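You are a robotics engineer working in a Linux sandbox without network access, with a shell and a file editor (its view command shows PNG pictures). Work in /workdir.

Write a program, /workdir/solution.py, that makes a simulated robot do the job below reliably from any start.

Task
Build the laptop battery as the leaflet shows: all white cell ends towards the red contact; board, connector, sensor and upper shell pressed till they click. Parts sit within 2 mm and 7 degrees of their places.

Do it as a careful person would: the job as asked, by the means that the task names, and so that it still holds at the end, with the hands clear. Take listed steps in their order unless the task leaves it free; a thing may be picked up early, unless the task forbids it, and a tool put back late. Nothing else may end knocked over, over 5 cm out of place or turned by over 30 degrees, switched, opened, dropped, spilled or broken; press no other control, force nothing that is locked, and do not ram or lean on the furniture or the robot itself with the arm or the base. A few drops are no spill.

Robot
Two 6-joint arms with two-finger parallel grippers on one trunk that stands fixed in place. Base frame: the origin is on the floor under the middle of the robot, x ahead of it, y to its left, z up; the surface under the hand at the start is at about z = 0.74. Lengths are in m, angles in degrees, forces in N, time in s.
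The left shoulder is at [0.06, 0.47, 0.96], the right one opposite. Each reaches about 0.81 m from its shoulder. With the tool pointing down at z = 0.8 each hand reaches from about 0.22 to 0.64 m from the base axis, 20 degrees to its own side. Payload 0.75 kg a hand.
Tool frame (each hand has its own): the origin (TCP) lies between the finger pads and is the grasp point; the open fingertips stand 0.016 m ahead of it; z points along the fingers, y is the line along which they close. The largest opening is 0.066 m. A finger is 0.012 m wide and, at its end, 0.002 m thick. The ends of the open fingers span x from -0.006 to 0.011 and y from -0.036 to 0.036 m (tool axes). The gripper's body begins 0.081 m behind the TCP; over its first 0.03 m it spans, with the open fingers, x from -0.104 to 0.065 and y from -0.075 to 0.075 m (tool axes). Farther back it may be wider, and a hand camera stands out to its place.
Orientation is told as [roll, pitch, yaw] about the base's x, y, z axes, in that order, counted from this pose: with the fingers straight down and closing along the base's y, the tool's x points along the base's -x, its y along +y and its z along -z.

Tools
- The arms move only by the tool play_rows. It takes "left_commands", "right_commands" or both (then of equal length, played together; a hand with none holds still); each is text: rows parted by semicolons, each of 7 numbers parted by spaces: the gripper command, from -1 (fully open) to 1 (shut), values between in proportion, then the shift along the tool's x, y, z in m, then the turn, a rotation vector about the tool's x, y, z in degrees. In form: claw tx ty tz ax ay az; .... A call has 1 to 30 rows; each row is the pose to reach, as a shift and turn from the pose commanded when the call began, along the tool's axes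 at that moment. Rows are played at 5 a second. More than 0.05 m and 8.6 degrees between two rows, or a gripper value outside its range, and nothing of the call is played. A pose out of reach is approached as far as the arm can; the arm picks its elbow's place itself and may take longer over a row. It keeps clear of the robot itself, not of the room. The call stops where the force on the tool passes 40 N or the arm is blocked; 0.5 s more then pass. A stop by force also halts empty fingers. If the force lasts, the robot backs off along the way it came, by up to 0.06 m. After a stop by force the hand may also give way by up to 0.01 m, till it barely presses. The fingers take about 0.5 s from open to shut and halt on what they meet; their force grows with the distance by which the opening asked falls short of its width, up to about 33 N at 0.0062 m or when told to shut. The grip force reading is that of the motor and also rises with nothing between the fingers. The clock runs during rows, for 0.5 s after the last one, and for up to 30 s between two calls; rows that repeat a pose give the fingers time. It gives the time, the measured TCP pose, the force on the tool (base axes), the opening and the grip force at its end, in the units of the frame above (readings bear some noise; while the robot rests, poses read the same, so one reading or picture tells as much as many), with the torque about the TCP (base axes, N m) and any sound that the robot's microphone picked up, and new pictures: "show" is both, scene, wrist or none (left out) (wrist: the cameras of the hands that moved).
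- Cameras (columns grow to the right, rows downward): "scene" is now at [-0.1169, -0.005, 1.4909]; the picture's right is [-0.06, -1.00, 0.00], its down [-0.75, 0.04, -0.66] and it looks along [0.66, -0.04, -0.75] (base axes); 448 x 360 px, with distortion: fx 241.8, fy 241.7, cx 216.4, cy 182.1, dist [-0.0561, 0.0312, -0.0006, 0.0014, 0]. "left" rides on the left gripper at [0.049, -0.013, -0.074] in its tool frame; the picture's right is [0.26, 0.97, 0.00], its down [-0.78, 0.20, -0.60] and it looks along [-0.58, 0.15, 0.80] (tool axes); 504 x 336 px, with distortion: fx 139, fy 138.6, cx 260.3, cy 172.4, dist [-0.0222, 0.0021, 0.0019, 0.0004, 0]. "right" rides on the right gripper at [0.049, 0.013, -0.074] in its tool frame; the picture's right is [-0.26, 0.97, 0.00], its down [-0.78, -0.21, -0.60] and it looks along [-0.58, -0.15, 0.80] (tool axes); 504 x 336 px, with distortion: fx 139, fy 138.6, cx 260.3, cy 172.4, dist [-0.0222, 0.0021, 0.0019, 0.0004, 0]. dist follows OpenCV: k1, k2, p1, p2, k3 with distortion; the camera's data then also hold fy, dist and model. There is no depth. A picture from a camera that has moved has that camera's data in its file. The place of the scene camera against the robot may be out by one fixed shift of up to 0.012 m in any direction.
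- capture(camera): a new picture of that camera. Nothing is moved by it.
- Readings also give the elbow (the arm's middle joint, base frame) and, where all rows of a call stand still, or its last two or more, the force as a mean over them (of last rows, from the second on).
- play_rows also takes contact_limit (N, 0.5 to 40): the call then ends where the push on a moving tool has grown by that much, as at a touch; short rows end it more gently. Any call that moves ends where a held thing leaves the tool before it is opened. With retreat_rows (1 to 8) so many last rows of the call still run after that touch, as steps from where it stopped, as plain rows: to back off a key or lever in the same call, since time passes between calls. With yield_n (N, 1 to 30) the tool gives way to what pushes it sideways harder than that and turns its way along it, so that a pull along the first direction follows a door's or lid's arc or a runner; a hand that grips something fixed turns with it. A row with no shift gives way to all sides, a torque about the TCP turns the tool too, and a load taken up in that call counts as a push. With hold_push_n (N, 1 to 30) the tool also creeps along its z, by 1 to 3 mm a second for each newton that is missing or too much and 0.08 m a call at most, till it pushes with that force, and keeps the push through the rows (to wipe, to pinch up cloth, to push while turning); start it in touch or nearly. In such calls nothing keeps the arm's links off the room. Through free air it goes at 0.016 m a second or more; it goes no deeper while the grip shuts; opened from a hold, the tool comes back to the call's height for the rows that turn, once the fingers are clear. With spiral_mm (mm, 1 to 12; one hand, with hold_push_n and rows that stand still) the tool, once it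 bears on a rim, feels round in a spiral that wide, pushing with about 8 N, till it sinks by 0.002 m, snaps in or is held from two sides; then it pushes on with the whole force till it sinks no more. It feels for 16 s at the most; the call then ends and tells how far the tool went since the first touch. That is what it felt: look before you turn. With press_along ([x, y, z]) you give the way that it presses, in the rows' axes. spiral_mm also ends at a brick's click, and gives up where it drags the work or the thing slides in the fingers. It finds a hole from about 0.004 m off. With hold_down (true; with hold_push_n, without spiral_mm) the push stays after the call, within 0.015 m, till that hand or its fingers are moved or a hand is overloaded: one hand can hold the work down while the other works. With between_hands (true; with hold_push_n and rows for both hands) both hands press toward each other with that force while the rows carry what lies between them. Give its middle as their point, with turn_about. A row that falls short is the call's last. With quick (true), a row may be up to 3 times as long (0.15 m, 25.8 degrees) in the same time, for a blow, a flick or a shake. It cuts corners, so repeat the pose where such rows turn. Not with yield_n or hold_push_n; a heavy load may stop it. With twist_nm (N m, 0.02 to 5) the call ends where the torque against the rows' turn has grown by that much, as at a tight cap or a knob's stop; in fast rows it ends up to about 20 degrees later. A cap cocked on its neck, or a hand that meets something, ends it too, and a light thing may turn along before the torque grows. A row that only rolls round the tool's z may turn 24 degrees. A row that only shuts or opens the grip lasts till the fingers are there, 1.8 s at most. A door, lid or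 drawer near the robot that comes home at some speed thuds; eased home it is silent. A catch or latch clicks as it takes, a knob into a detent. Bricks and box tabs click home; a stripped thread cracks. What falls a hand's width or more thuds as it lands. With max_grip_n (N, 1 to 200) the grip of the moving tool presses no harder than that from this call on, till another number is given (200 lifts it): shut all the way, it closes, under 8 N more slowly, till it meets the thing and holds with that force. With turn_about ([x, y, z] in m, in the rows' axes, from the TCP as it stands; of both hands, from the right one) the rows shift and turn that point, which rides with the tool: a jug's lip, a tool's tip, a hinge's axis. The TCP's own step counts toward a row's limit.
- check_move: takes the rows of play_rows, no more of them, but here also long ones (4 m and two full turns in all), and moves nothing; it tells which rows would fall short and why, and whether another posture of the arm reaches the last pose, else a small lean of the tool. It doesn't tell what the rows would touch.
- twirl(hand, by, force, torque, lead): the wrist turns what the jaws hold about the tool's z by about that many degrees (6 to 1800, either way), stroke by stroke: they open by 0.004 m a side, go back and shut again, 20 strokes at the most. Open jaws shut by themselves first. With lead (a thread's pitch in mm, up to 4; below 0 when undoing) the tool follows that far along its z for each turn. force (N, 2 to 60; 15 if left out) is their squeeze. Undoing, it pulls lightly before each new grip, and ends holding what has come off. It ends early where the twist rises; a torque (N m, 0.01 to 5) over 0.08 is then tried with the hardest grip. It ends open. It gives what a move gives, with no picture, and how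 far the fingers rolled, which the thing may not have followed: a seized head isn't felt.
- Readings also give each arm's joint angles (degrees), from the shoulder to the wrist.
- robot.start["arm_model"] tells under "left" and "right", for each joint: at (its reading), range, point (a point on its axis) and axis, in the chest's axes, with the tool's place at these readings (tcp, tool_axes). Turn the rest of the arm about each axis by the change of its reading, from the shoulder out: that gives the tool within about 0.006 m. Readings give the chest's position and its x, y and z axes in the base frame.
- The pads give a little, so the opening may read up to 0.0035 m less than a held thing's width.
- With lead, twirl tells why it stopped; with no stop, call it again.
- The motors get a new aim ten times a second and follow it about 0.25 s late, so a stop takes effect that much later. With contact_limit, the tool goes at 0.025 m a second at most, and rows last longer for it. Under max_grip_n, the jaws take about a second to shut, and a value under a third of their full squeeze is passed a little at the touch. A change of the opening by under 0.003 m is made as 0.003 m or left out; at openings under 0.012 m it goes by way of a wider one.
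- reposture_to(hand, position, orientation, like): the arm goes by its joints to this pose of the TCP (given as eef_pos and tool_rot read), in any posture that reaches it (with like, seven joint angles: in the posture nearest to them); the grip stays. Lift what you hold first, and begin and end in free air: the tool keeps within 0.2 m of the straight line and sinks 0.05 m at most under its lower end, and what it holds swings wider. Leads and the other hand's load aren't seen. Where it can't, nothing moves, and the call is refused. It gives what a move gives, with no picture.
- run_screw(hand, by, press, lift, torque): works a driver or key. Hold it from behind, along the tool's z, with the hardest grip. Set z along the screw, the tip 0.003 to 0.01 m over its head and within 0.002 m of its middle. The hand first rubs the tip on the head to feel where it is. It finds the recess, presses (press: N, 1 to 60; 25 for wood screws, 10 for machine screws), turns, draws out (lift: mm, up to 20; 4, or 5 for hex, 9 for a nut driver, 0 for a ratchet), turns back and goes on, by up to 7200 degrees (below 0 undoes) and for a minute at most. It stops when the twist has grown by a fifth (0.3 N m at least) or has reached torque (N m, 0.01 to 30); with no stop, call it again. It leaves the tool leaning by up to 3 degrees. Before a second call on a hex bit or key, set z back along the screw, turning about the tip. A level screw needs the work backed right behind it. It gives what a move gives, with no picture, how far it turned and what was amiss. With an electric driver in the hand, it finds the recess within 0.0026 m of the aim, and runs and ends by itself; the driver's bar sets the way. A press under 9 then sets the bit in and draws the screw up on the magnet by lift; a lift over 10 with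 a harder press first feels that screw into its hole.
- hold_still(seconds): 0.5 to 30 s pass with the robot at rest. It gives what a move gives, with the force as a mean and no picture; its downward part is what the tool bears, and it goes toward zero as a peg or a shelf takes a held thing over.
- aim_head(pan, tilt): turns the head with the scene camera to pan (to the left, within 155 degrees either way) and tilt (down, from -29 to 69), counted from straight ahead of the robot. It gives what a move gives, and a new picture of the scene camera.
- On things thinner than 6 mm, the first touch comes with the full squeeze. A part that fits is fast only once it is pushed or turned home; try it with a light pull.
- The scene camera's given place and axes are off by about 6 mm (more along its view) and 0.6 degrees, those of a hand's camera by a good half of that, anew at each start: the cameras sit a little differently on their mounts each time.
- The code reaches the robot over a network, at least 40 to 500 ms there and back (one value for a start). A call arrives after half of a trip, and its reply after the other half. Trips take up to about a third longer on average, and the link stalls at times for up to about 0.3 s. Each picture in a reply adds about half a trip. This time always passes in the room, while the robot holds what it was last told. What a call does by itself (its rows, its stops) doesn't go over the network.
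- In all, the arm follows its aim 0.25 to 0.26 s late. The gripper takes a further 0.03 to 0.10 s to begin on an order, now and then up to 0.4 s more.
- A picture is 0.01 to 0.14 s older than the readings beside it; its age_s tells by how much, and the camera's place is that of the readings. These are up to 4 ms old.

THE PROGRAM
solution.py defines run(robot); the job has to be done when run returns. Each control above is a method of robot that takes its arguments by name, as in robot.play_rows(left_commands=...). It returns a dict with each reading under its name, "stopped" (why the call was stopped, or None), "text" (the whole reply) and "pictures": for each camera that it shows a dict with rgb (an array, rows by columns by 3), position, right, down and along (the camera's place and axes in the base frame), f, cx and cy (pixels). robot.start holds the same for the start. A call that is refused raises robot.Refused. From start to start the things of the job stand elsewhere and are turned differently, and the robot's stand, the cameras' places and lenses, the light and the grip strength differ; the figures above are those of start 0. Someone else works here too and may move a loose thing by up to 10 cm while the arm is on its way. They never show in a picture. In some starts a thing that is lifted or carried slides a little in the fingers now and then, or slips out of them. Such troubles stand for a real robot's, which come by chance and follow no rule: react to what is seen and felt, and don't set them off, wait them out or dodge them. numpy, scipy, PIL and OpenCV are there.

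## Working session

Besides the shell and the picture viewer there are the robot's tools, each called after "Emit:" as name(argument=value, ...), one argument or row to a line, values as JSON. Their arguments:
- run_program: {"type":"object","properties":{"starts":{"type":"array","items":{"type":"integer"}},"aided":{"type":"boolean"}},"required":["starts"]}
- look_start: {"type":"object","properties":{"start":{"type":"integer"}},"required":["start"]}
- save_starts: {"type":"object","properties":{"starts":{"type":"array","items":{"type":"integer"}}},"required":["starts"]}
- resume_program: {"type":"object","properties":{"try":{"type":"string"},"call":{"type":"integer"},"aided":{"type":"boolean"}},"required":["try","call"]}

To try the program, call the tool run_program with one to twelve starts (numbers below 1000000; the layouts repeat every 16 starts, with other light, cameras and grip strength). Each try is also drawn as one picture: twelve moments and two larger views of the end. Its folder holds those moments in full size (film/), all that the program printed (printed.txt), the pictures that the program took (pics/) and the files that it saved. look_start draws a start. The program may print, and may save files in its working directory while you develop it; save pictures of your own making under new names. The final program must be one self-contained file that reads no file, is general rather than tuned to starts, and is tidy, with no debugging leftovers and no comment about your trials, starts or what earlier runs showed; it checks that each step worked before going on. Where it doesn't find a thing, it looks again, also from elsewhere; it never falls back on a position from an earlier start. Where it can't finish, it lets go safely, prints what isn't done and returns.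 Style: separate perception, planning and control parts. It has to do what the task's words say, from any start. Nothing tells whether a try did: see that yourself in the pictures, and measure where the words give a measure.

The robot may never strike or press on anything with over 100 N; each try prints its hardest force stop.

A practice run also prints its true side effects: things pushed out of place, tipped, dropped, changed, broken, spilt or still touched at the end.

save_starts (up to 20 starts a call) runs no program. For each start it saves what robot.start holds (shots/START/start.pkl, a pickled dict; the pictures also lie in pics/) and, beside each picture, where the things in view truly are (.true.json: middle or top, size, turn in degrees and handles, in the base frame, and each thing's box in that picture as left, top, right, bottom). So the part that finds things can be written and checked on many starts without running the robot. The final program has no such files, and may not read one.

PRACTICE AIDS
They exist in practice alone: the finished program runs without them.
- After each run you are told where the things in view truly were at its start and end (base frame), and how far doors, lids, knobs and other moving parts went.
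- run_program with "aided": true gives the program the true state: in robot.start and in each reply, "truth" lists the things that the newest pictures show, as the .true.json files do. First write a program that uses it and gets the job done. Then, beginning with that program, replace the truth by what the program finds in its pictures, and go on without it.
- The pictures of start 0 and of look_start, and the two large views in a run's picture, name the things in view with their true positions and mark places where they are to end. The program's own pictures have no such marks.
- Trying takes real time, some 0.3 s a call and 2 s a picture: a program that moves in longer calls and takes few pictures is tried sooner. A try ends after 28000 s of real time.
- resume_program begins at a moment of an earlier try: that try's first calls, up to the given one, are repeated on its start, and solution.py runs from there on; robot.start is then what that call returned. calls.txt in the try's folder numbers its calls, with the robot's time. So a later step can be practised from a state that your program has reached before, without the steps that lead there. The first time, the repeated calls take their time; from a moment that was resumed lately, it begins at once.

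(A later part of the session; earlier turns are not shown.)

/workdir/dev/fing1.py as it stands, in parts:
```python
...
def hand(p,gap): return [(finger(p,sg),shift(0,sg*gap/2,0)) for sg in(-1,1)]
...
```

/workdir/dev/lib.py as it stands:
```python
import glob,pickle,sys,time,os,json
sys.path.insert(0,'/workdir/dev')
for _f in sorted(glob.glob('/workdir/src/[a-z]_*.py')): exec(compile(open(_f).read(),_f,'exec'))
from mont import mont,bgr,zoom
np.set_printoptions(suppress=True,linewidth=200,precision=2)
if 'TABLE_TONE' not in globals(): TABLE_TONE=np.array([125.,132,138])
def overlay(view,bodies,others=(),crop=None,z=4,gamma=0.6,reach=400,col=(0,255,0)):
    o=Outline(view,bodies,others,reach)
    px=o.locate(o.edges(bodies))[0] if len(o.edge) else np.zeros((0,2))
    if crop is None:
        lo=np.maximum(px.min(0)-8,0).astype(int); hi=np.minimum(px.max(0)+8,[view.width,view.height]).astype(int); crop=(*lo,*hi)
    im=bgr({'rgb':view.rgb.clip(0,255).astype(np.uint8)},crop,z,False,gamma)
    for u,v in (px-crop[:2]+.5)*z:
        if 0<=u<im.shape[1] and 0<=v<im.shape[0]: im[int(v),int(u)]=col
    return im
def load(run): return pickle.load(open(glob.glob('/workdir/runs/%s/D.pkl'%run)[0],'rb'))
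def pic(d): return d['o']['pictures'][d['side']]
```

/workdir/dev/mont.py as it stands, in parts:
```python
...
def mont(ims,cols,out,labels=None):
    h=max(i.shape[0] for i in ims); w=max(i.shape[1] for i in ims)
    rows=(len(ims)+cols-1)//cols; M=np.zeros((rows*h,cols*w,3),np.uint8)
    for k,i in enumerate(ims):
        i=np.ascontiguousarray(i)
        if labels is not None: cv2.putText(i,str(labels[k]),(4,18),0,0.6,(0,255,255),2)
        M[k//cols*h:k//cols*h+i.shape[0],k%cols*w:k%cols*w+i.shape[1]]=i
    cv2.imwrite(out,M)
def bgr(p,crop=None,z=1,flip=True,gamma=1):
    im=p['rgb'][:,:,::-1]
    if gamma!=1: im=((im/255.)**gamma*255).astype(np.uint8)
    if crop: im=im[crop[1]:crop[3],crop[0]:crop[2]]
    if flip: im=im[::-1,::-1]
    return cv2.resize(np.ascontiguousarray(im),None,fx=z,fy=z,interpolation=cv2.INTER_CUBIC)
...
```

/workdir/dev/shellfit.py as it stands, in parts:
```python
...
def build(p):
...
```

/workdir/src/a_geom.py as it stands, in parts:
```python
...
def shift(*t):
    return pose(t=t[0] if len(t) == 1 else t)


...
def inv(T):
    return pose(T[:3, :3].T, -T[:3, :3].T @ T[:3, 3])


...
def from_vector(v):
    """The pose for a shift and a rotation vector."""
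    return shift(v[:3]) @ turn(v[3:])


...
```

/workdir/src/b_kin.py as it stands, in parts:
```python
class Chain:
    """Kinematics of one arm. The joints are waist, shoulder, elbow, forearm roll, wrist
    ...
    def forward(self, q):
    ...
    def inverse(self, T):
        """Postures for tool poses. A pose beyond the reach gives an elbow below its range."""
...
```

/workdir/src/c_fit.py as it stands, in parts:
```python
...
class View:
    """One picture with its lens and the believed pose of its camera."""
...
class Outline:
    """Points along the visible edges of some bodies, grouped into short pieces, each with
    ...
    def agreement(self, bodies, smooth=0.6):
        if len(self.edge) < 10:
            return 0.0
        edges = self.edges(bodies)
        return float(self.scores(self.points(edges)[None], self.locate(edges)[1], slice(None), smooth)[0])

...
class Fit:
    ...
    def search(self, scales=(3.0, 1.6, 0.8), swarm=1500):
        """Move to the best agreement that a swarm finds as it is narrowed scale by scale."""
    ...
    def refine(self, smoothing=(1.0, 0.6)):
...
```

View /workdir/v/a.png

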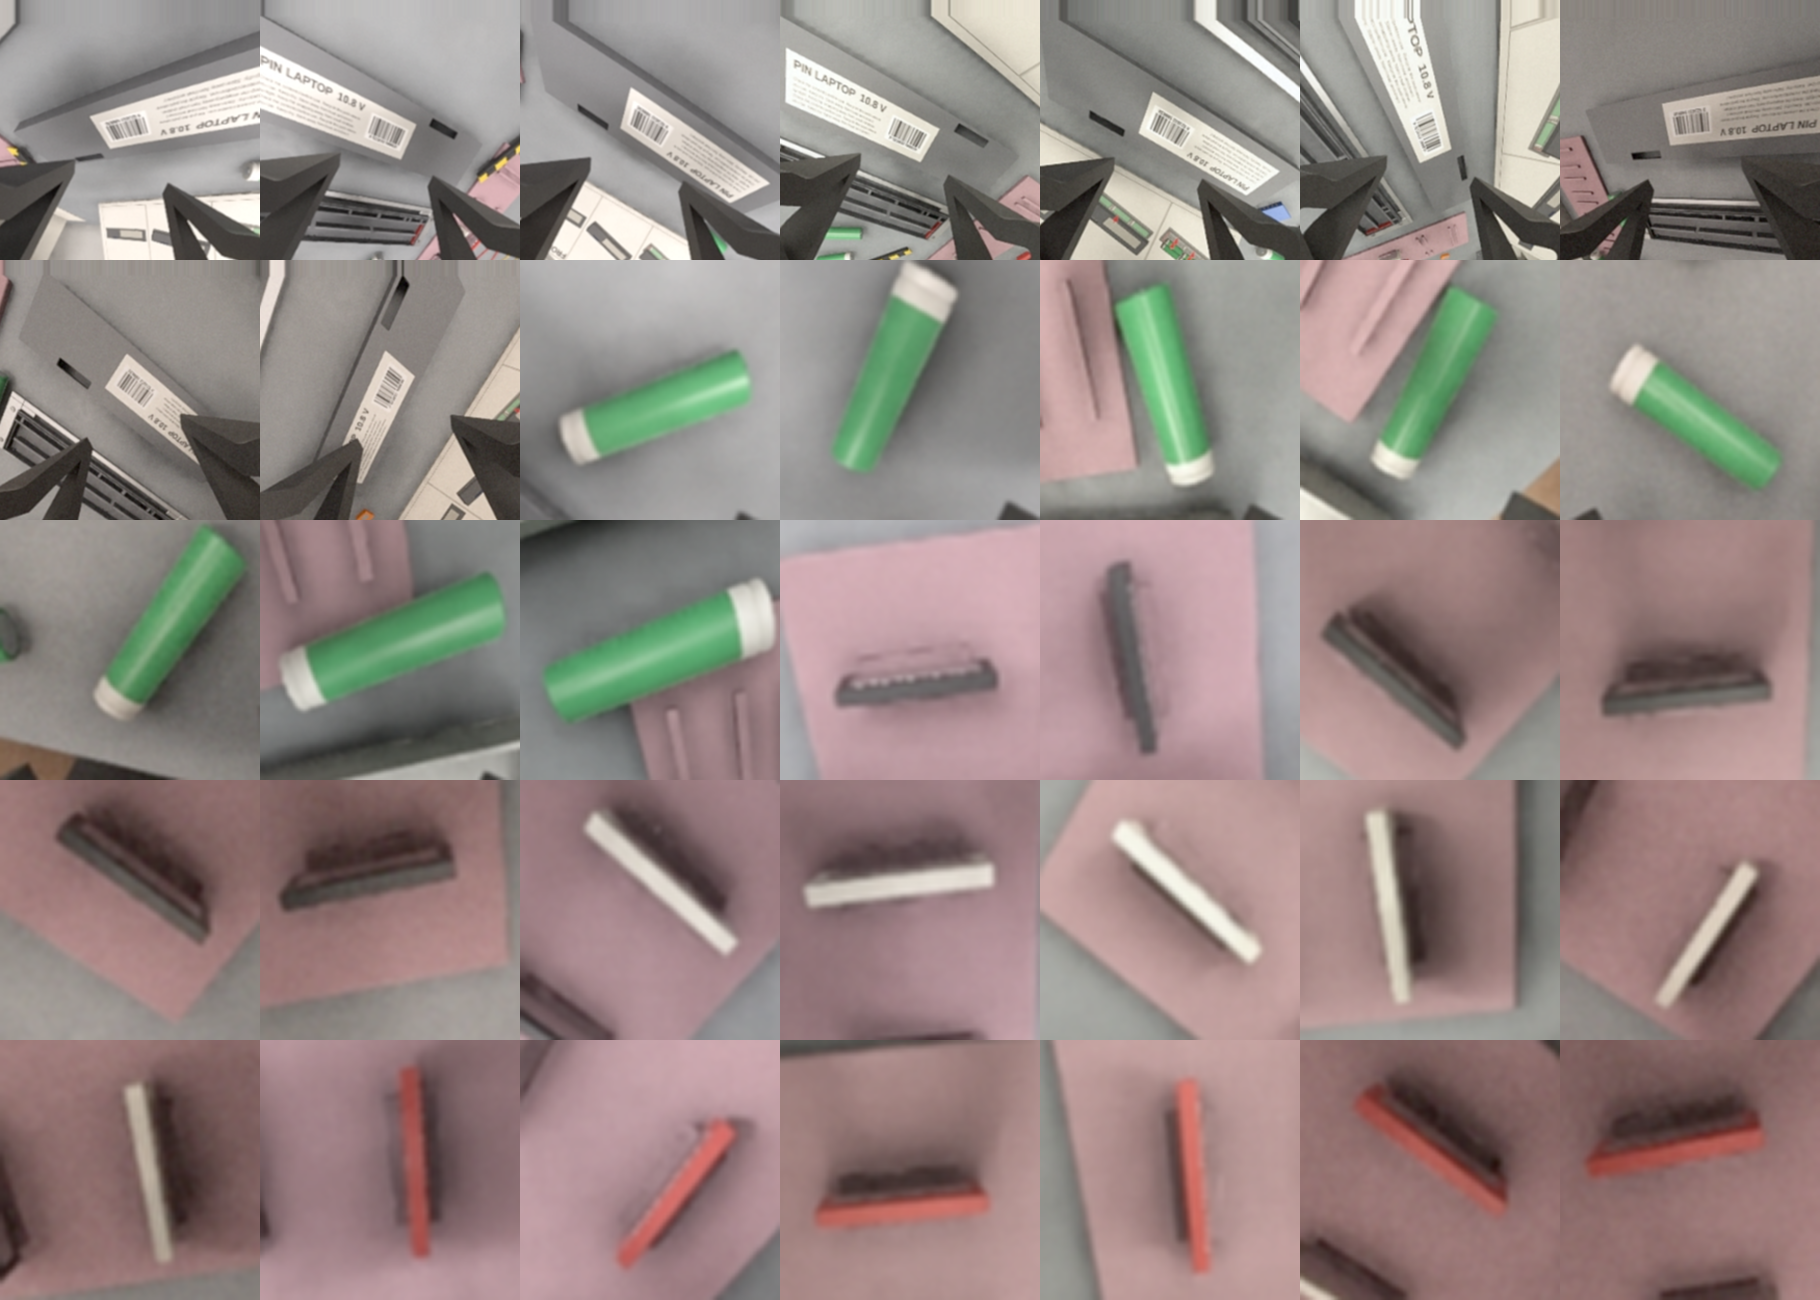

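```bash
cd /workdir; cat > /tmp/b.py <<'EOF'
from lib import *
D=load('005_start2'); E=load('004_start2')
P=lambda d:list(d[1]['pictures'].values())[0]
mont([bgr(P(d),(60,0,460,170),2,True,.8) for d in (D[0],D[1],D[2],D[3],D[4],D[5],E[14],E[15])],2,'v/a.png')
EOF
dev/py /tmp/b.py
```

```text
(no output)
```

View /workdir/v/a.png

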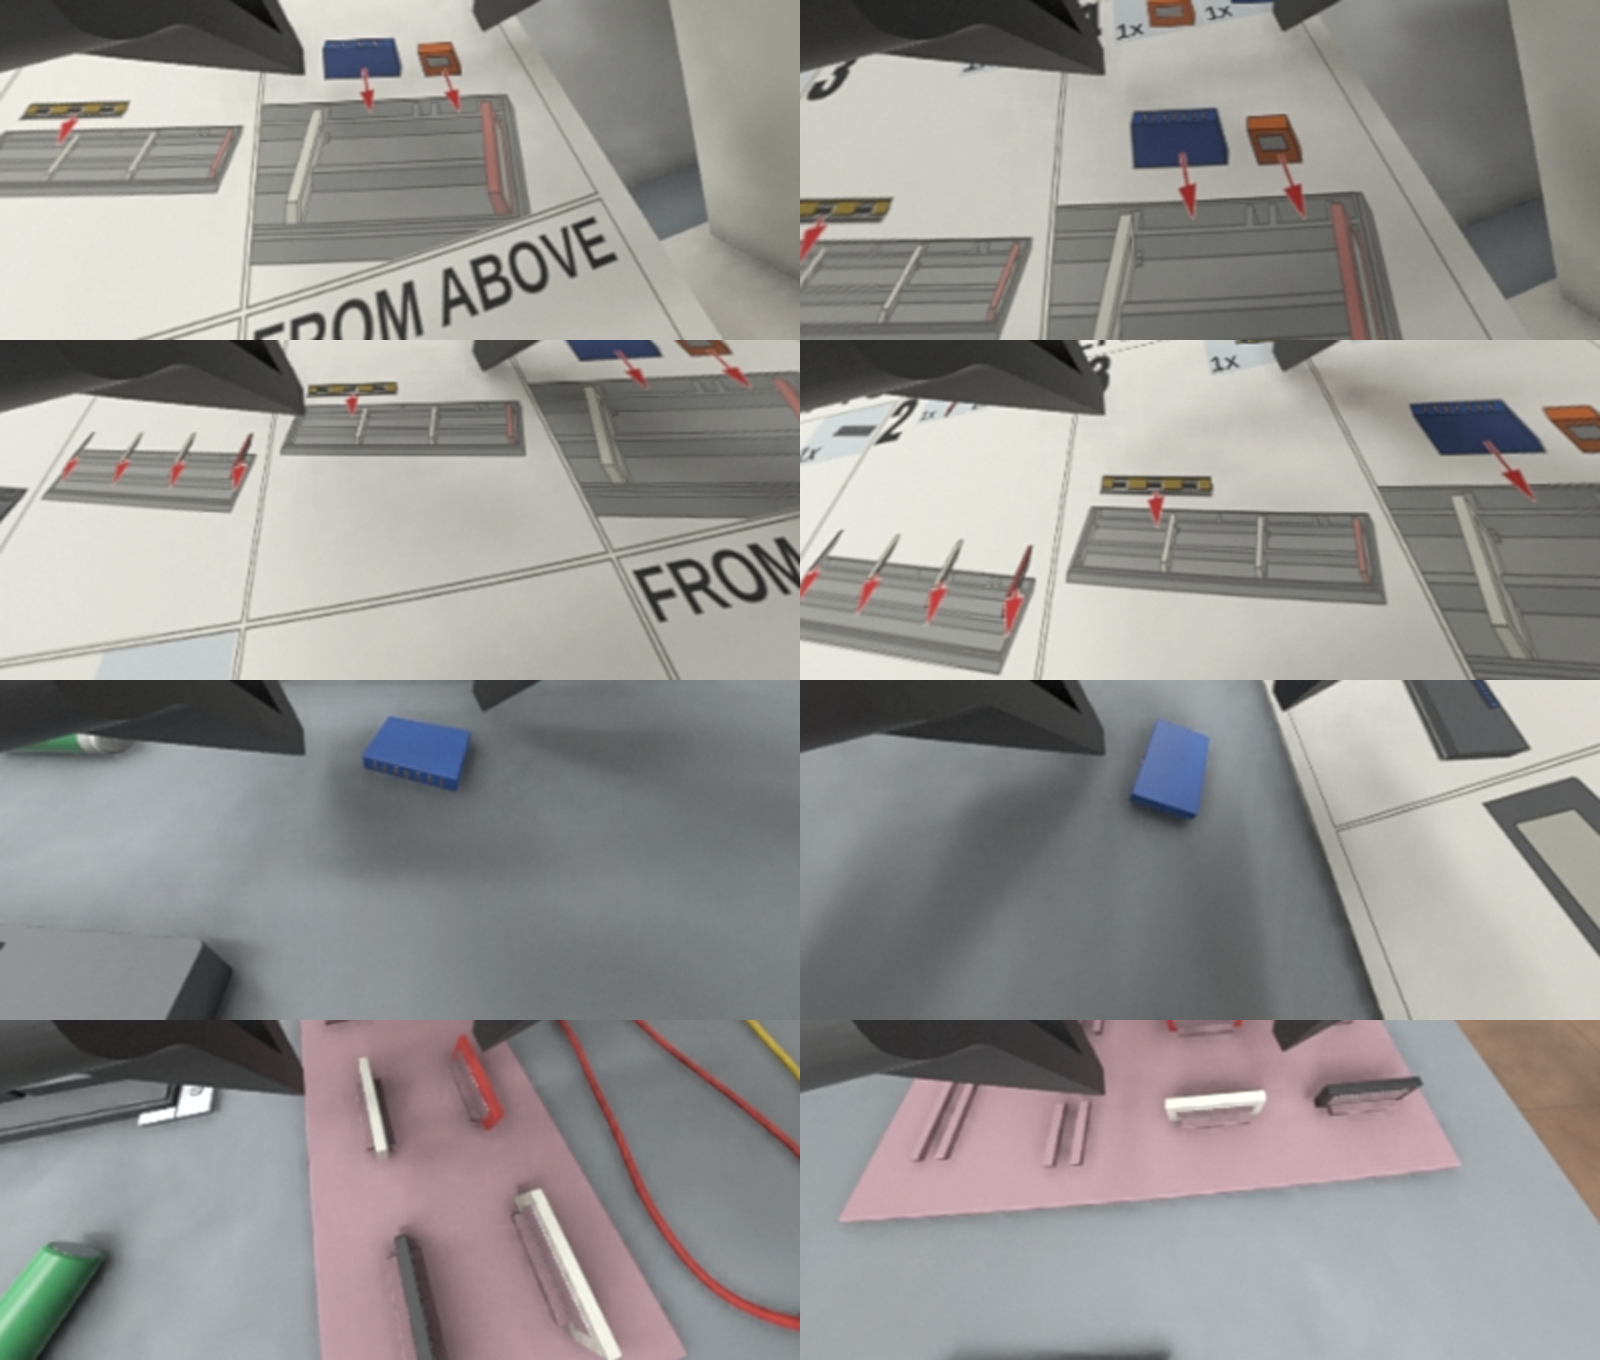

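```bash
cd /workdir; cat > dev/arm1.py <<'EOF'
from lib import *
import shellfit,fing1
from multiprocessing import Pool
SP=pickle.load(open('dev/shell2.pkl','rb'))[0]; SH=shellfit.build(SP)
FP,C=pickle.load(open('dev/fing1.pkl','rb')); FP['apx']=.8; FP['apz']=-1
def job(a):
    i,st,y0,k=a; d=load('008_start%d'%st)[k]; ch=Chain([60,470 if d['side']=='left' else -470,960])
    v=View(pic(d),.6); M=inv(d['T'])@v.told@from_vector(C[2*i+(d['side']=='right')]); v.pose=M
    q=ch.inverse(d['T']); S=shift(448,y0,740); t=time.time()
    pl=lambda x:[(SH,inv(ch.forward(q+x))@S)]
    f=Fit([(v,pl,fing1.hand(FP,d['gap']))],[.7,1,1,2,2,2]).search(swarm=3000).search((1.6,.8),300).refine()
    return dict(st=st,side=d['side'],k=k,q=q,x=f.x,H=f.information,a=f.agreement,n=f.length,t=time.time()-t,T=d['T'],true=ch.forward(q+f.x),aim=ch.inverse(d['aim']),M=M,S=S)
if __name__=='__main__':
    J=[(i,st,y0,k) for i,(st,y0) in enumerate(((1,60),(6,110),(8,-40))) for k,d in enumerate(load('008_start%d'%st)) if d['tag']=='shell']
    R=Pool(2).map(job,J); pickle.dump(R,open('dev/arm1.pkl','wb'))
    np.set_printoptions(precision=1)
    for r in R:
        if r['st']!=6: print(r['st'],r['side'][0],r['q'].round().astype(int),r['x'],'%.2f %d'%(r['a'],r['n']),r['true'][:3,3]-r['T'][:3,3])
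    print(np.mean([r['t'] for r in R]))
EOF
time dev/py dev/arm1.py
```

```text
1 r [ 51  61  30   2  83 144] [-0.5  1.3  1.2  0.7 -1.4  1.3] 0.23 3694 [  0.9  -3.4 -19.5]
1 r [50 57 40 -2 80  2] [-0.4  0.8 -0.1  2.1 -2.   0.7] 0.32 2934 [ 1.4  6.2 -7.4]
1 r [49 36 88  0 39 66] [ 0.3 -1.4 -0.1  0.8 -0.7  1.1] 0.30 3521 [ 0.4  7.7 14. ]
1 r [ 47  65  32   7  99 -83] [ 0.2  0.8  0.4  1.2 -2.5  1. ] 0.16 2084 [ -1.    7.6 -10.7]
1 r [ 49  50  59  -3  57 121] [-1.5  1.6 -0.9  4.6 -0.3 -1.9] 0.29 3403 [  2.4  -0.6 -12.1]
1 r [ 48  46  71  -7  40 140] [-0.4  1.2  0.8  2.8 -2.2 -0.6] 0.15 3687 [ -2.1   0.8 -14.6]
1 r [ 45  35  91   7  20 -50] [ 0.8  1.1  0.1  2.  -3.3  0.3] 0.34 2422 [-1.8 10.5 -4.8]
1 r [ 52  43  67  -6  68 -77] [-0.2  1.4 -0.3  2.1 -2.7  0.4] 0.28 2071 [  0.9   9.3 -11.2]
1 r [ 52  43  74   4  37 101] [-0.3  0.8 -0.9  4.1 -1.4 -1.2] 0.24 4413 [1.1 9.1 0.5]
1 r [38 61 39 26 77 31] [-0.4  0.8  1.7  1.  -2.   1.2] 0.20 4446 [  0.4  -2.5 -15.8]
1 r [ 52  60  38   4  80 117] [-0.8  0.5  0.1  2.3 -0.9  0.5] 0.30 3892 [ 2.   0.8 -4.9]
1 r [52 60 35 -8 92 62] [-0.6  0.7 -0.7  1.9 -1.1  0.5] 0.30 4915 [ 2.1  4.5 -4.5]
1 r [ 56  36  91 -31  37 -71] [ 0.1  0.7 -0.4  2.2 -2.5  0.2] 0.30 2428 [-3.2 10.9 -4.5]
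1 r [ 55  46  68 -10  44 130] [-1.   0.3 -0.5  4.8 -0.6 -2. ] 0.31 4165 [ 1.   2.4 -1.4]
1 l [ -41   42   73    3   63 -113] [-1.2 -0.   0.9  1.6 -1.5 -1.3] 0.22 3230 [-3.5 -5.  -3.7]
1 l [-48  45  61   0  72  48] [ 1.2  1.3 -0.  -2.8 -1.3  2.3] 0.32 3834 [  2.8  -0.2 -11.9]
1 l [ -43   45   67  -15   63 -161] [ 0.5 -2.1 -0.4  0.1  1.4  0.7] 0.27 3507 [ 5.   1.7 22.1]
1 l [-40  40  80  -3  59   7] [ 1.   0.7 -0.  -3.6 -1.4  3. ] 0.27 2883 [ 1.9 -3.7 -5. ]
1 l [-49  52  60  18  95   4] [ 0.9  1.  -1.1 -2.8 -0.4  2.6] 0.24 4248 [-0.5 -2.9 -7.7]
1 l [-35  43  68 -13  83 -57] [ 2.2  2.  -0.8 -4.6 -0.2  4.5] 0.26 5022 [ 5.1  0.6 -9.9]
1 l [-32  53  54 -14  87  29] [-0.2  1.5  1.  -1.7 -3.5  1.3] 0.15 2986 [ -1.2  -7.9 -19.2]
1 l [ -50   46   62   23   79 -138] [ 0.9  1.7  0.6 -1.6 -0.7  1.8] 0.24 2771 [ -1.7   6.1 -20.1]
1 l [ -46   26  103   43   38 -143] [ 0.3  1.   0.2 -1.4 -1.1  0.8] 0.39 2502 [ -2.9   0.  -10.8]
1 l [ -39   51   58   -8   73 -112] [-0.4  0.4  2.7  1.3 -2.5 -0.1] 0.19 3859 [ -4.8   5.5 -17.1]
1 l [-44  46  63   6  93 -65] [ 0.1  0.7  0.5 -1.1 -1.7  0.7] 0.22 3637 [ -1.5  -3.  -10.3]
1 l [-33  32  90 -25  52 -92] [ 0.6  2.3 -0.2 -1.4 -1.6  1.4] 0.28 3574 [  4.4   0.9 -17.2]
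1 l [-35  41  69  -2  79 -88] [-1.2  0.3  0.3  0.7 -1.1 -0.8] 0.27 2748 [-3.3 -7.9 -3.9]
1 l [-37  39  79 -13  54 135] [-0.5 -1.9  0.1  0.5  0.9 -0.5] 0.18 3262 [-1.7 -2.9 16.6]
8 r [46 48 64  0 54 -6] [-1.3 -0.   1.3  4.9 -2.4  1.3] 0.28 5034 [ 0.9  1.  -4.8]
8 r [ 35  43  72  25  77 108] [ 1.  -1.3  2.1  1.  -4.5  4.3] 0.25 2821 [-1.2 11.5 -0.1]
8 r [  45   34   87   -8   54 -130] [-0.6 -0.   1.4  4.9 -2.3  1.2] 0.18 3732 [-6.8  5.5 -6.6]
8 r [45 38 84 16 34 88] [-0.3  1.4 -1.   3.6 -2.2  2.9] 0.27 4849 [ 6.1  8.7 -3.6]
8 r [ 55  52  51 -13  80 -45] [-1.   1.2  0.3  4.1 -1.9  2.1] 0.26 4473 [ -3.    3.4 -16.1]
8 r [ 53  49  60 -19  62 -69] [-2.   0.8  1.5  6.4 -2.4 -0.5] 0.16 4727 [ -3.2  -4.4 -20.3]
8 r [  36   43   66    0   73 -119] [ 0.1 -1.3 -0.2  2.6  1.1  2.2] 0.13 1778 [-5.2  7.5 13.7]
8 r [ 47  47  58   6  81 -93] [-0.7  1.4  0.1  2.3 -0.3  2. ] 0.17 3548 [ -2.   -0.3 -11.8]
8 r [ 46  44  65   2  79 -29] [ 0.5 -1.3 -0.3  2.  -0.6  3.6] 0.11 2905 [-4.4 12.5 12.7]
8 r [  40   45   68    4   63 -124] [-0.4  2.   0.5  4.5 -2.1 -0.5] 0.21 3002 [ -6.2   6.9 -19.7]
8 r [ 34  41  72  13  63 -64] [ 0.2  1.7  1.   3.6 -4.1  2.3] 0.18 3030 [ -1.3  12.4 -17.5]
8 r [ 47  44  64  -1  74 117] [-1.5  1.6 -0.2  4.3 -0.4  1.1] 0.22 3483 [ -1.1  -0.1 -13.4]
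8 r [ 46  32  97 -31  34  -9] [-0.7  0.1  0.3  3.8 -1.1  2.6] 0.23 2156 [-2.9 -0.1 -4.9]
8 r [41 52 51 11 71 91] [ 0.5  1.1  1.6  2.2 -3.8  2.6] 0.17 4135 [ -5.1  10.7 -17.2]
8 l [-47  43  66   9  67 -83] [ 0.1  0.9  1.1  0.2 -1.7  0.3] 0.40 3066 [ -0.1   2.3 -13.4]
8 l [-44  51  57  -7  73  71] [-0.9  1.8 -0.   0.6 -2.  -0.4] 0.19 2906 [ -3.1  -5.7 -17.9]
8 l [-50  49  56  19  77  99] [ 0.6 -1.8 -0.  -0.2  1.4  1.6] 0.11 1466 [ 2.4  4.9 17.1]
8 l [ -46   55   46   -2   85 -133] [-0.8  0.6  0.4  2.1 -0.2 -0.1] 0.25 2645 [-2.4  1.3 -7.8]
8 l [-41  33  98 -34  18  -5] [ 0.6  1.2 -1.3 -1.4  1.5  1.4] 0.29 3339 [ 2.6 -0.3 -4.9]
8 l [ -50   63   32    4  104 -120] [ 0.5  0.6  0.7 -0.3 -0.2  1.2] 0.30 2728 [ 0.3  5.  -8.7]
8 l [-54  68  27  14 108 158] [-0.5 -1.  -0.6  0.8  1.2  0.3] 0.38 2529 [-0.8 -2.4 14.2]
8 l [ -47   38   79   16   38 -152] [-0.5 -0.5  0.4  2.9 -0.1 -1.9] 0.14 3512 [0.6 0.4 4.2]
8 l [ -61   47   63   29   54 -143] [-0.5 -0.7 -0.6  1.1  0.3 -0.2] 0.21 3555 [ 0.5 -4.6 12.5]
8 l [ -42   43   77  -31   41 -118] [-0.2 -1.7  0.4  0.1  0.   0.3] 0.18 4435 [ 0.1 -2.1 14.8]
8 l [-48  53  56 -13  42 136] [ 0.2 -0.9  0.4  1.4 -0.1  0.4] 0.13 3165 [4.2 4.  6.2]
8 l [-48  48  60  -4  67 -81] [ 0.8  0.8  0.4 -1.  -0.3  1.9] 0.37 4412 [  1.9   5.4 -10.3]
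8 l [ -53   61   38    8   96 -111] [ 0.7  0.6  0.2 -0.5  0.2  1.4] 0.26 3293 [ 1.4  5.4 -6.4]
8 l [-53  54  47   1  80  36] [ 1.2  0.8  0.1 -2.3 -0.5  2.4] 0.26 3800 [ 3.2  3.3 -8.7]
0.6807884659085955
real	0m30.076s
user	0m55.147s
sys	0m3.151s
```

```bash
cd /workdir; cat > /tmp/a.py <<'EOF'
from arm1 import *
R=pickle.load(open('dev/arm1.pkl','rb')); ims=[];lab=[]
for i in (0,2,3,16,62,76):
    r=R[i]; d=load('008_start%d'%r['st'])[r['k']]; v=View(pic(d)); v.pose=r['M']
    ims.append(overlay(v,[(SH,inv(r['true'])@r['S'])],fing1.hand(FP,66),crop=(60,0,460,230),z=2,col=(0,0,255))); lab.append('%d %.2f'%(i,r['a']))
mont(ims,2,'v/a.png',lab)
EOF
dev/py /tmp/a.py
```

```text
(no output)
```

View /workdir/v/a.png

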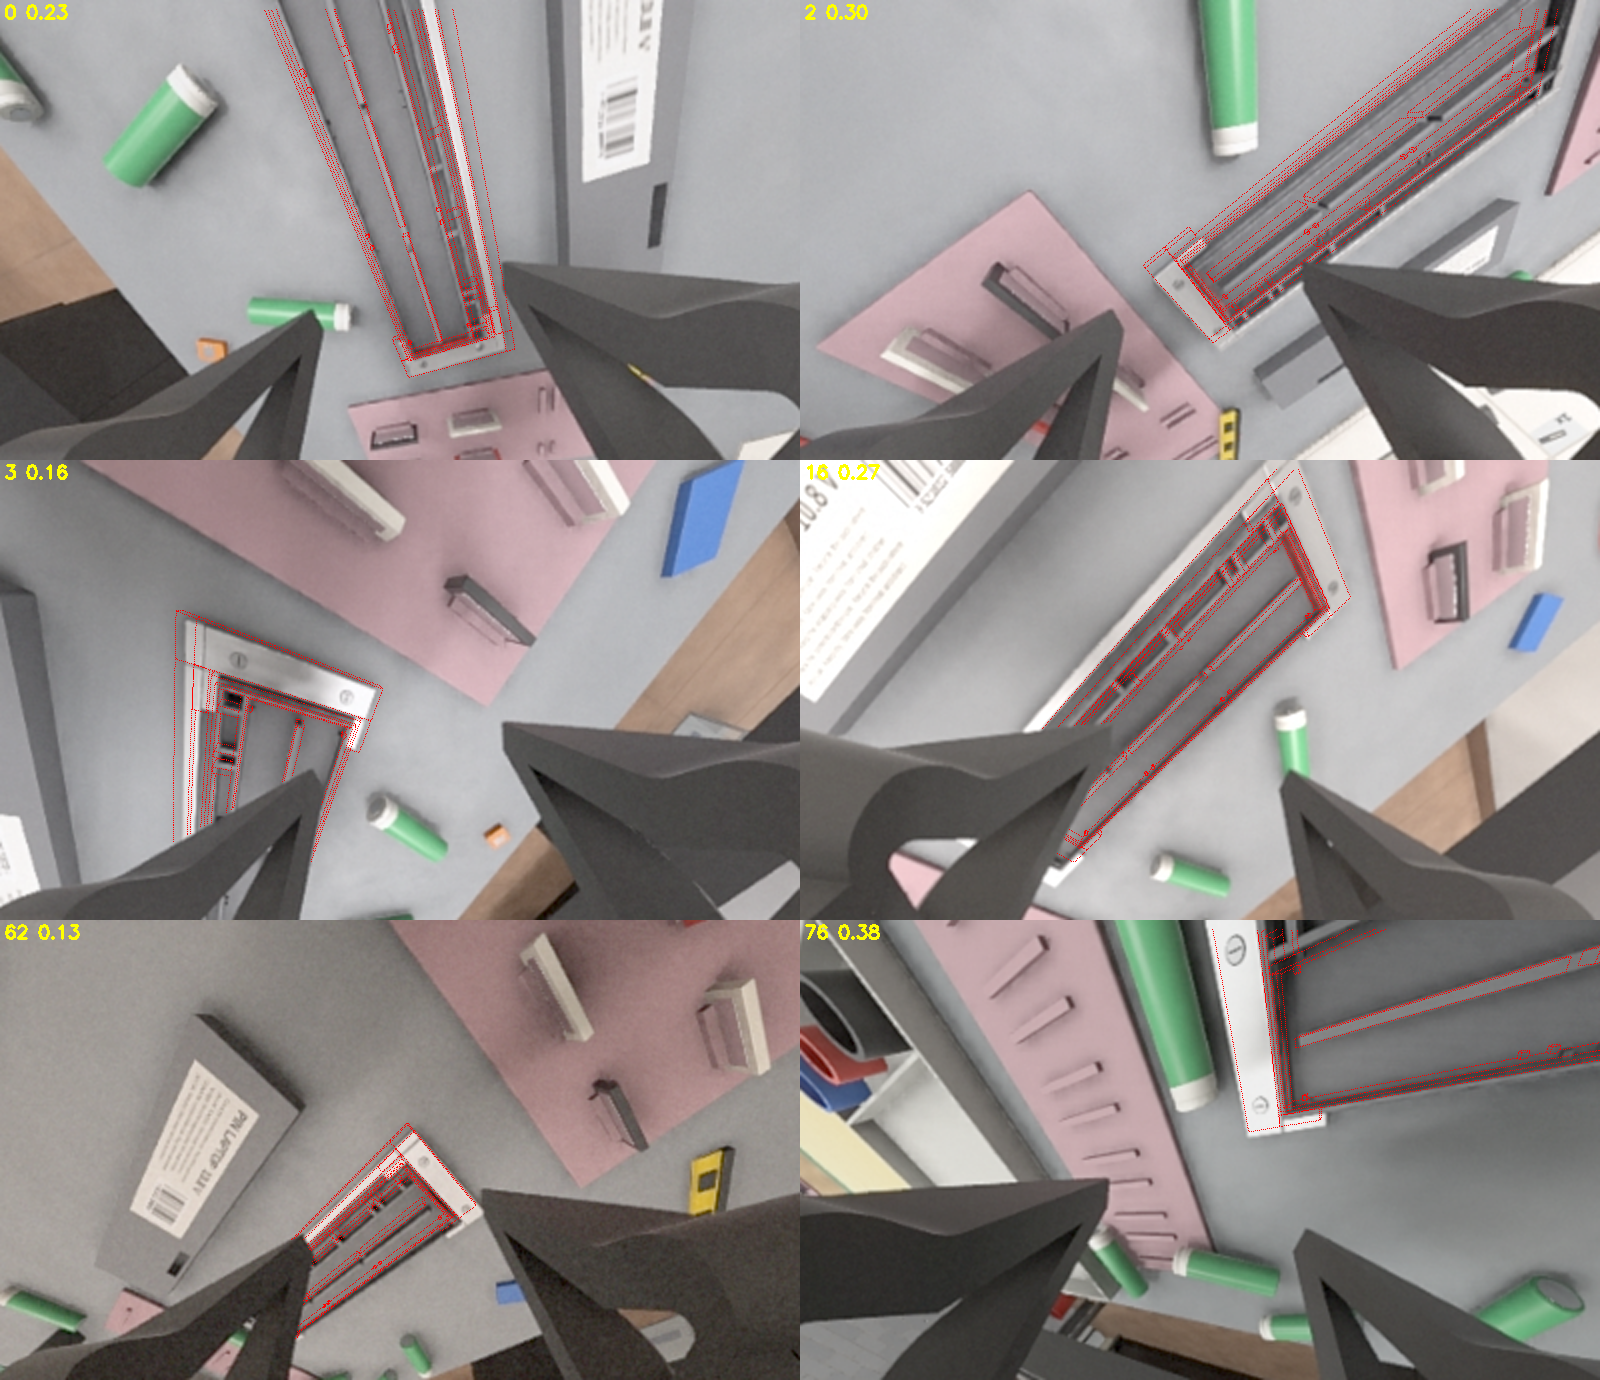

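```bash
cd /workdir; cat > dev/arm2.py <<'EOF'
from arm1 import *
R=pickle.load(open('dev/arm1.pkl','rb'))
def job2(a):
    i,x0=a; r=dict(R[i]); d=load('008_start%d'%r['st'])[r['k']]; v=View(pic(d),.6); v.pose=r['M']; ch=Chain([60,470 if d['side']=='left' else -470,960])
    pl=lambda x:[(SH,inv(ch.forward(r['q']+x0+x))@r['S'])]
    f=Fit([(v,pl,fing1.hand(FP,d['gap']))],[.3,.25,.25,.7,.7,.7]).search((1.6,.8),2000); f.spread*=4; f.refine()
    o=Outline(v,pl(f.x),fing1.hand(FP,66)); o2=Outline(v,pl(r['x']-x0),fing1.hand(FP,66))
    cmp=[(o.agreement(pl(f.x),s),o2.agreement(pl(r['x']-x0),s)) for s in (3,1.6,.6)]
    r.update(x=x0+f.x,H=f.information,a=f.agreement,true=ch.forward(r['q']+x0+f.x),cmp=np.ravel(cmp)); return r
if __name__=='__main__':
    X0={}
    for key in {(r['st'],r['side']) for r in R}:
        G=[r for r in R if (r['st'],r['side'])==key and -14<(r['true']-r['T'])[2,3]<0]; G=sorted(G,key=lambda r:-r['a'])[:5]; X0[key]=np.median([r['x'] for r in G],0)
    R2=Pool(2).map(job2,[(i,X0[r['st'],r['side']]) for i,r in enumerate(R)]); pickle.dump(R2,open('dev/arm2.pkl','wb'))
    for r in R2[:42]:
        print(r['st'],r['side'][0],r['q'].round().astype(int),r['x'].round(1),(r['cmp']*100).astype(int),(r['true'][:3,3]-r['T'][:3,3]).round(1))
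EOF
time dev/py dev/arm2.py
```

```text
1 r [ 51  61  30   2  83 144] [ 1.7  0.6 -0.8 -2.7 -1.   3.5] [19 29 18 28 18 23] [-4.2  9.4 -2.1]
1 r [50 57 40 -2 80  2] [-0.7  1.  -0.5  2.6 -1.7  0.3] [19 19 28 29 31 31] [ 2.1  5.9 -7.3]
1 r [49 36 88  0 39 66] [-0.3  1.6 -0.4 -1.5 -5.1  1.5] [26 24 22 26 19 28] [14.6  7.3 -6.8]
1 r [ 47  65  32   7  99 -83] [-0.2  1.   0.1  1.9 -2.3  0.1] [19 18 19 19 15 16] [ -0.1   6.9 -10.9]
1 r [ 49  50  59  -3  57 121] [-1.7  1.7 -1.   5.2 -0.3 -2.3] [27 25 32 30 28 26] [  2.8  -0.7 -12.3]
1 r [ 48  46  71  -7  40 140] [-0.7  1.2  0.8  4.  -2.4 -1.6] [18 18 19 19 15 15] [ -1.7   0.3 -14.9]
1 r [ 45  35  91   7  20 -50] [ 0.7  1.1  0.3  3.1 -3.5 -0.8] [22 22 30 30 34 34] [-1.7 10.3 -5. ]
1 r [ 52  43  67  -6  68 -77] [-0.6  1.4 -0.5  2.9 -2.6 -0.3] [23 23 29 28 27 27] [  1.8   8.9 -11.2]
1 r [ 52  43  74   4  37 101] [-0.6  0.8 -1.   4.9 -1.2 -2. ] [17 17 23 23 24 24] [1.7 8.5 0.5]
1 r [38 61 39 26 77 31] [-1.7  1.8  2.   6.2 -3.1 -2.6] [21 19 25 22 22 19] [  2.4   0.9 -19.8]
1 r [ 52  60  38   4  80 117] [-0.6  1.1 -0.7  2.6 -1.7  0.3] [23 25 30 32 29 29] [ 1.8  6.7 -6.2]
1 r [52 60 35 -8 92 62] [-0.7  0.8 -1.   2.1 -0.9  0.3] [22 22 32 32 30 30] [ 2.5  4.4 -4.5]
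1 r [ 56  36  91 -31  37 -71] [-0.2  0.6 -0.5  3.7 -2.7 -1.3] [21 22 29 29 30 30] [-2.5 10.5 -4.2]
1 r [ 55  46  68 -10  44 130] [-1.   1.3 -2.3  5.9 -0.1 -2.8] [20 23 29 31 29 31] [ 1.7  8.7 -1.7]
1 l [ -41   42   73    3   63 -113] [-1.2  0.   0.8  1.6 -1.4 -1.4] [22 22 22 22 21 21] [-3.5 -5.2 -3.6]
1 l [-48  45  61   0  72  48] [ 3.2  2.1 -2.  -7.1  0.8  6. ] [29 31 33 35 30 31] [ 7.8  1.6 -8.2]
1 l [ -43   45   67  -15   63 -161] [ 1.8  2.4  0.5 -6.7 -2.   4.1] [25 28 21 29 15 27] [  1.   -2.8 -19. ]
1 l [-40  40  80  -3  59   7] [ 2.1  0.8 -0.3 -5.1 -0.1  5. ] [19 25 26 30 26 29] [ 3.1  1.2 -3.9]
1 l [-49  52  60  18  95   4] [ 1.   1.2 -1.5 -3.   0.1  2.9] [15 15 22 22 23 23] [-0.1 -3.  -7.5]
1 l [-35  43  68 -13  83 -57] [ 2.3  2.5 -1.5 -4.6  0.5  4.4] [20 19 25 25 23 24] [  5.9   0.7 -10.4]
1 l [-32  53  54 -14  87  29] [ 0.6  0.6  1.  -2.8 -2.7  3. ] [13 16 13 16 14 15] [ 1.6 -5.  -9.7]
1 l [ -50   46   62   23   79 -138] [ 2.6  1.5  0.1 -4.8 -0.9  5.2] [29 30 28 30 21 23] [  2.2   9.4 -19.7]
1 l [ -46   26  103   43   38 -143] [ 0.9  0.9  0.  -3.3 -1.6  2.9] [36 36 41 41 39 38] [ -1.6   0.7 -10.8]
1 l [ -39   51   58   -8   73 -112] [ 0.9  1.5 -0.4 -1.7  0.1  2.3] [20 25 19 21 18 18] [  0.4   3.5 -11.4]
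1 l [-44  46  63   6  93 -65] [ 0.3  0.6  0.8 -1.3 -2.   1.1] [22 21 26 25 23 22] [ -1.1  -2.2 -10.8]
1 l [-33  32  90 -25  52 -92] [ 1.3  2.5  0.  -3.2 -1.6  3.3] [23 28 25 29 22 25] [  5.1   2.5 -18.2]
1 l [-35  41  69  -2  79 -88] [-1.3  0.3  0.1  0.8 -1.  -0.9] [23 23 25 25 27 27] [-3.4 -8.2 -3.7]
1 l [-37  39  79 -13  54 135] [ 1.9  1.3 -0.8 -6.  -1.3  4.6] [22 12 20 18 18 17] [ 9.  -3.6 -3.6]
6 r [50 57 44  0 74 46] [-0.7  1.2 -0.2  1.1  0.6 -0.9] [13 16 26 21 24 19] [  0.3  -5.7 -11.4]
6 r [ 57  64  33 -18  72 113] [-0.4  0.7  1.5 -0.5 -0.3  0.3] [27 31 33 36 31 33] [  1.5  -9.1 -15.1]
6 r [ 53  47  62  -6  59 -25] [-1.2  1.3  0.4  2.5 -1.  -1.9] [14 27 20 30 29 25] [  2.   -4.5 -15.7]
6 r [53 45 64 -7 55 54] [-1.4  1.2 -0.5  2.3  1.1 -2.1] [18 23 29 25 30 21] [  4.1  -8.3 -10.9]
6 r [ 58  64  33   1  61 107] [-1.8  1.5 -0.9  4.1  0.5 -3.7] [13 22 20 28 19 27] [  6.2  -5.6 -11. ]
6 r [ 46  56  49   7  63 118] [-0.6 -0.1  1.6  1.6  0.2 -2. ] [10 22 15 22 19 21] [-4.4 -6.3 -7.6]
6 r [54 55 50 -4 52  9] [-1.7  0.7  0.6  3.3  0.1 -2.7] [22 25 32 34 33 33] [  4.8 -10.  -12.4]
6 r [  53   54   48    1   63 -112] [-0.8  0.5  1.1  1.2  0.  -1.6] [ 6 16 11 18 17 18] [ -0.2  -7.4 -11.8]
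6 r [ 64  61  39 -30  72 153] [-3.4  0.3 -0.2  6.4  1.5 -4.9] [24 25 30 32 26 28] [ 10.6 -19.6 -12.2]
6 r [  56   56   45   -8   71 -147] [-3.1  1.7 -0.6  6.2  1.4 -4.6] [11 14 16 17 19 15] [  5.7 -13.2 -16.4]
6 r [ 50  53  53  10  65 -27] [-1.1  1.   0.3  2.6 -0.3 -2.5] [14 18 21 20 26 18] [  1.4  -3.5 -10. ]
6 r [  50   64   32    7   85 -130] [-0.4  0.3  1.4  0.5 -0.2 -1.6] [16 16 22 22 23 23] [ -1.8  -5.6 -10. ]
6 r [ 49  60  37  -1  78 102] [-0.9  1.1  1.7  1.1 -1.  -1.9] [26 26 29 29 24 24] [ -0.3  -8.7 -20.6]
6 r [  58   56   50   -5   45 -155] [-1.8  2.2 -0.2  3.7  0.2 -3.2] [24 28 23 29 17 22] [  6.  -11.2 -24.8]
real	0m30.839s
user	0m55.948s
sys	0m3.548s
```

```bash
cd /workdir; cat > /tmp/a.py <<'EOF'
from arm1 import *
R=pickle.load(open('dev/arm1.pkl','rb'))
def j(i):
    r=R[i]; d=load('008_start%d'%r['st'])[r['k']]; v=View(pic(d),.6); v.pose=r['M']; ch=Chain([60,470 if d['side']=='left' else -470,960]); rng=np.random.default_rng(i)
    pl=lambda x:[(SH,inv(ch.forward(r['q']+x))@r['S'])]; H=fing1.hand(FP,66); out=[]
    for k in range(16):
        sp=np.array([.7,1,1,2,2,2]); f=Fit([(v,pl,H)],sp,x=rng.normal(size=6)*sp*.7).search(swarm=1000).search((1.6,.8),100); out.append((Outline(v,pl(f.x),H).agreement(pl(f.x),1.0),f.x))
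    out.sort(key=lambda o:-o[0]); f=Fit([(v,pl,H)],sp,x=out[0][1]).refine()
    print(i,np.array([o[0] for o in out[:8]]),f.x,f.agreement,(ch.forward(r['q']+f.x)-r['T'])[:3,3])
    return overlay(v,pl(f.x),H,crop=(60,0,460,230),z=2,col=(0,0,255))
mont(Pool(2).map(j,(0,2,3,16,62,76)),2,'v/a.png')
EOF
time dev/py /tmp/a.py
```

```text
2 [0.3  0.3  0.29 0.29 0.29 0.28 0.28 0.28] [ 0.25 -1.32 -0.28  1.05 -0.34  0.87] 0.2981426558849391 [ 0.56  7.69 14.38]
3 [0.19 0.19 0.19 0.19 0.19 0.19 0.19 0.19] [ 0.15  0.76  0.38  1.24 -2.46  0.93] 0.1609556725153584 [ -0.96   7.45 -10.48]
62 [0.24 0.23 0.22 0.21 0.21 0.2  0.2  0.2 ] [-0.01 -1.35 -0.2   2.67  1.03  2.04] 0.1367899357051885 [-5.11  7.27 13.77]
0 [0.26 0.26 0.26 0.25 0.25 0.25 0.25 0.25] [-0.49  1.29  1.15  0.7  -1.43  1.28] 0.23309005881642417 [  0.88  -3.4  -19.55]
16 [0.28 0.28 0.28 0.28 0.28 0.28 0.28 0.28] [ 0.5  -2.1  -0.44  0.11  1.38  0.66] 0.26902226122768835 [ 5.    1.68 22.14]
76 [0.38 0.38 0.38 0.38 0.38 0.38 0.38 0.37] [-0.46 -1.03 -0.65  0.77  1.19  0.32] 0.3837647062306482 [-0.76 -2.39 14.12]
real	0m14.807s
user	0m25.352s
sys	0m1.200s
```

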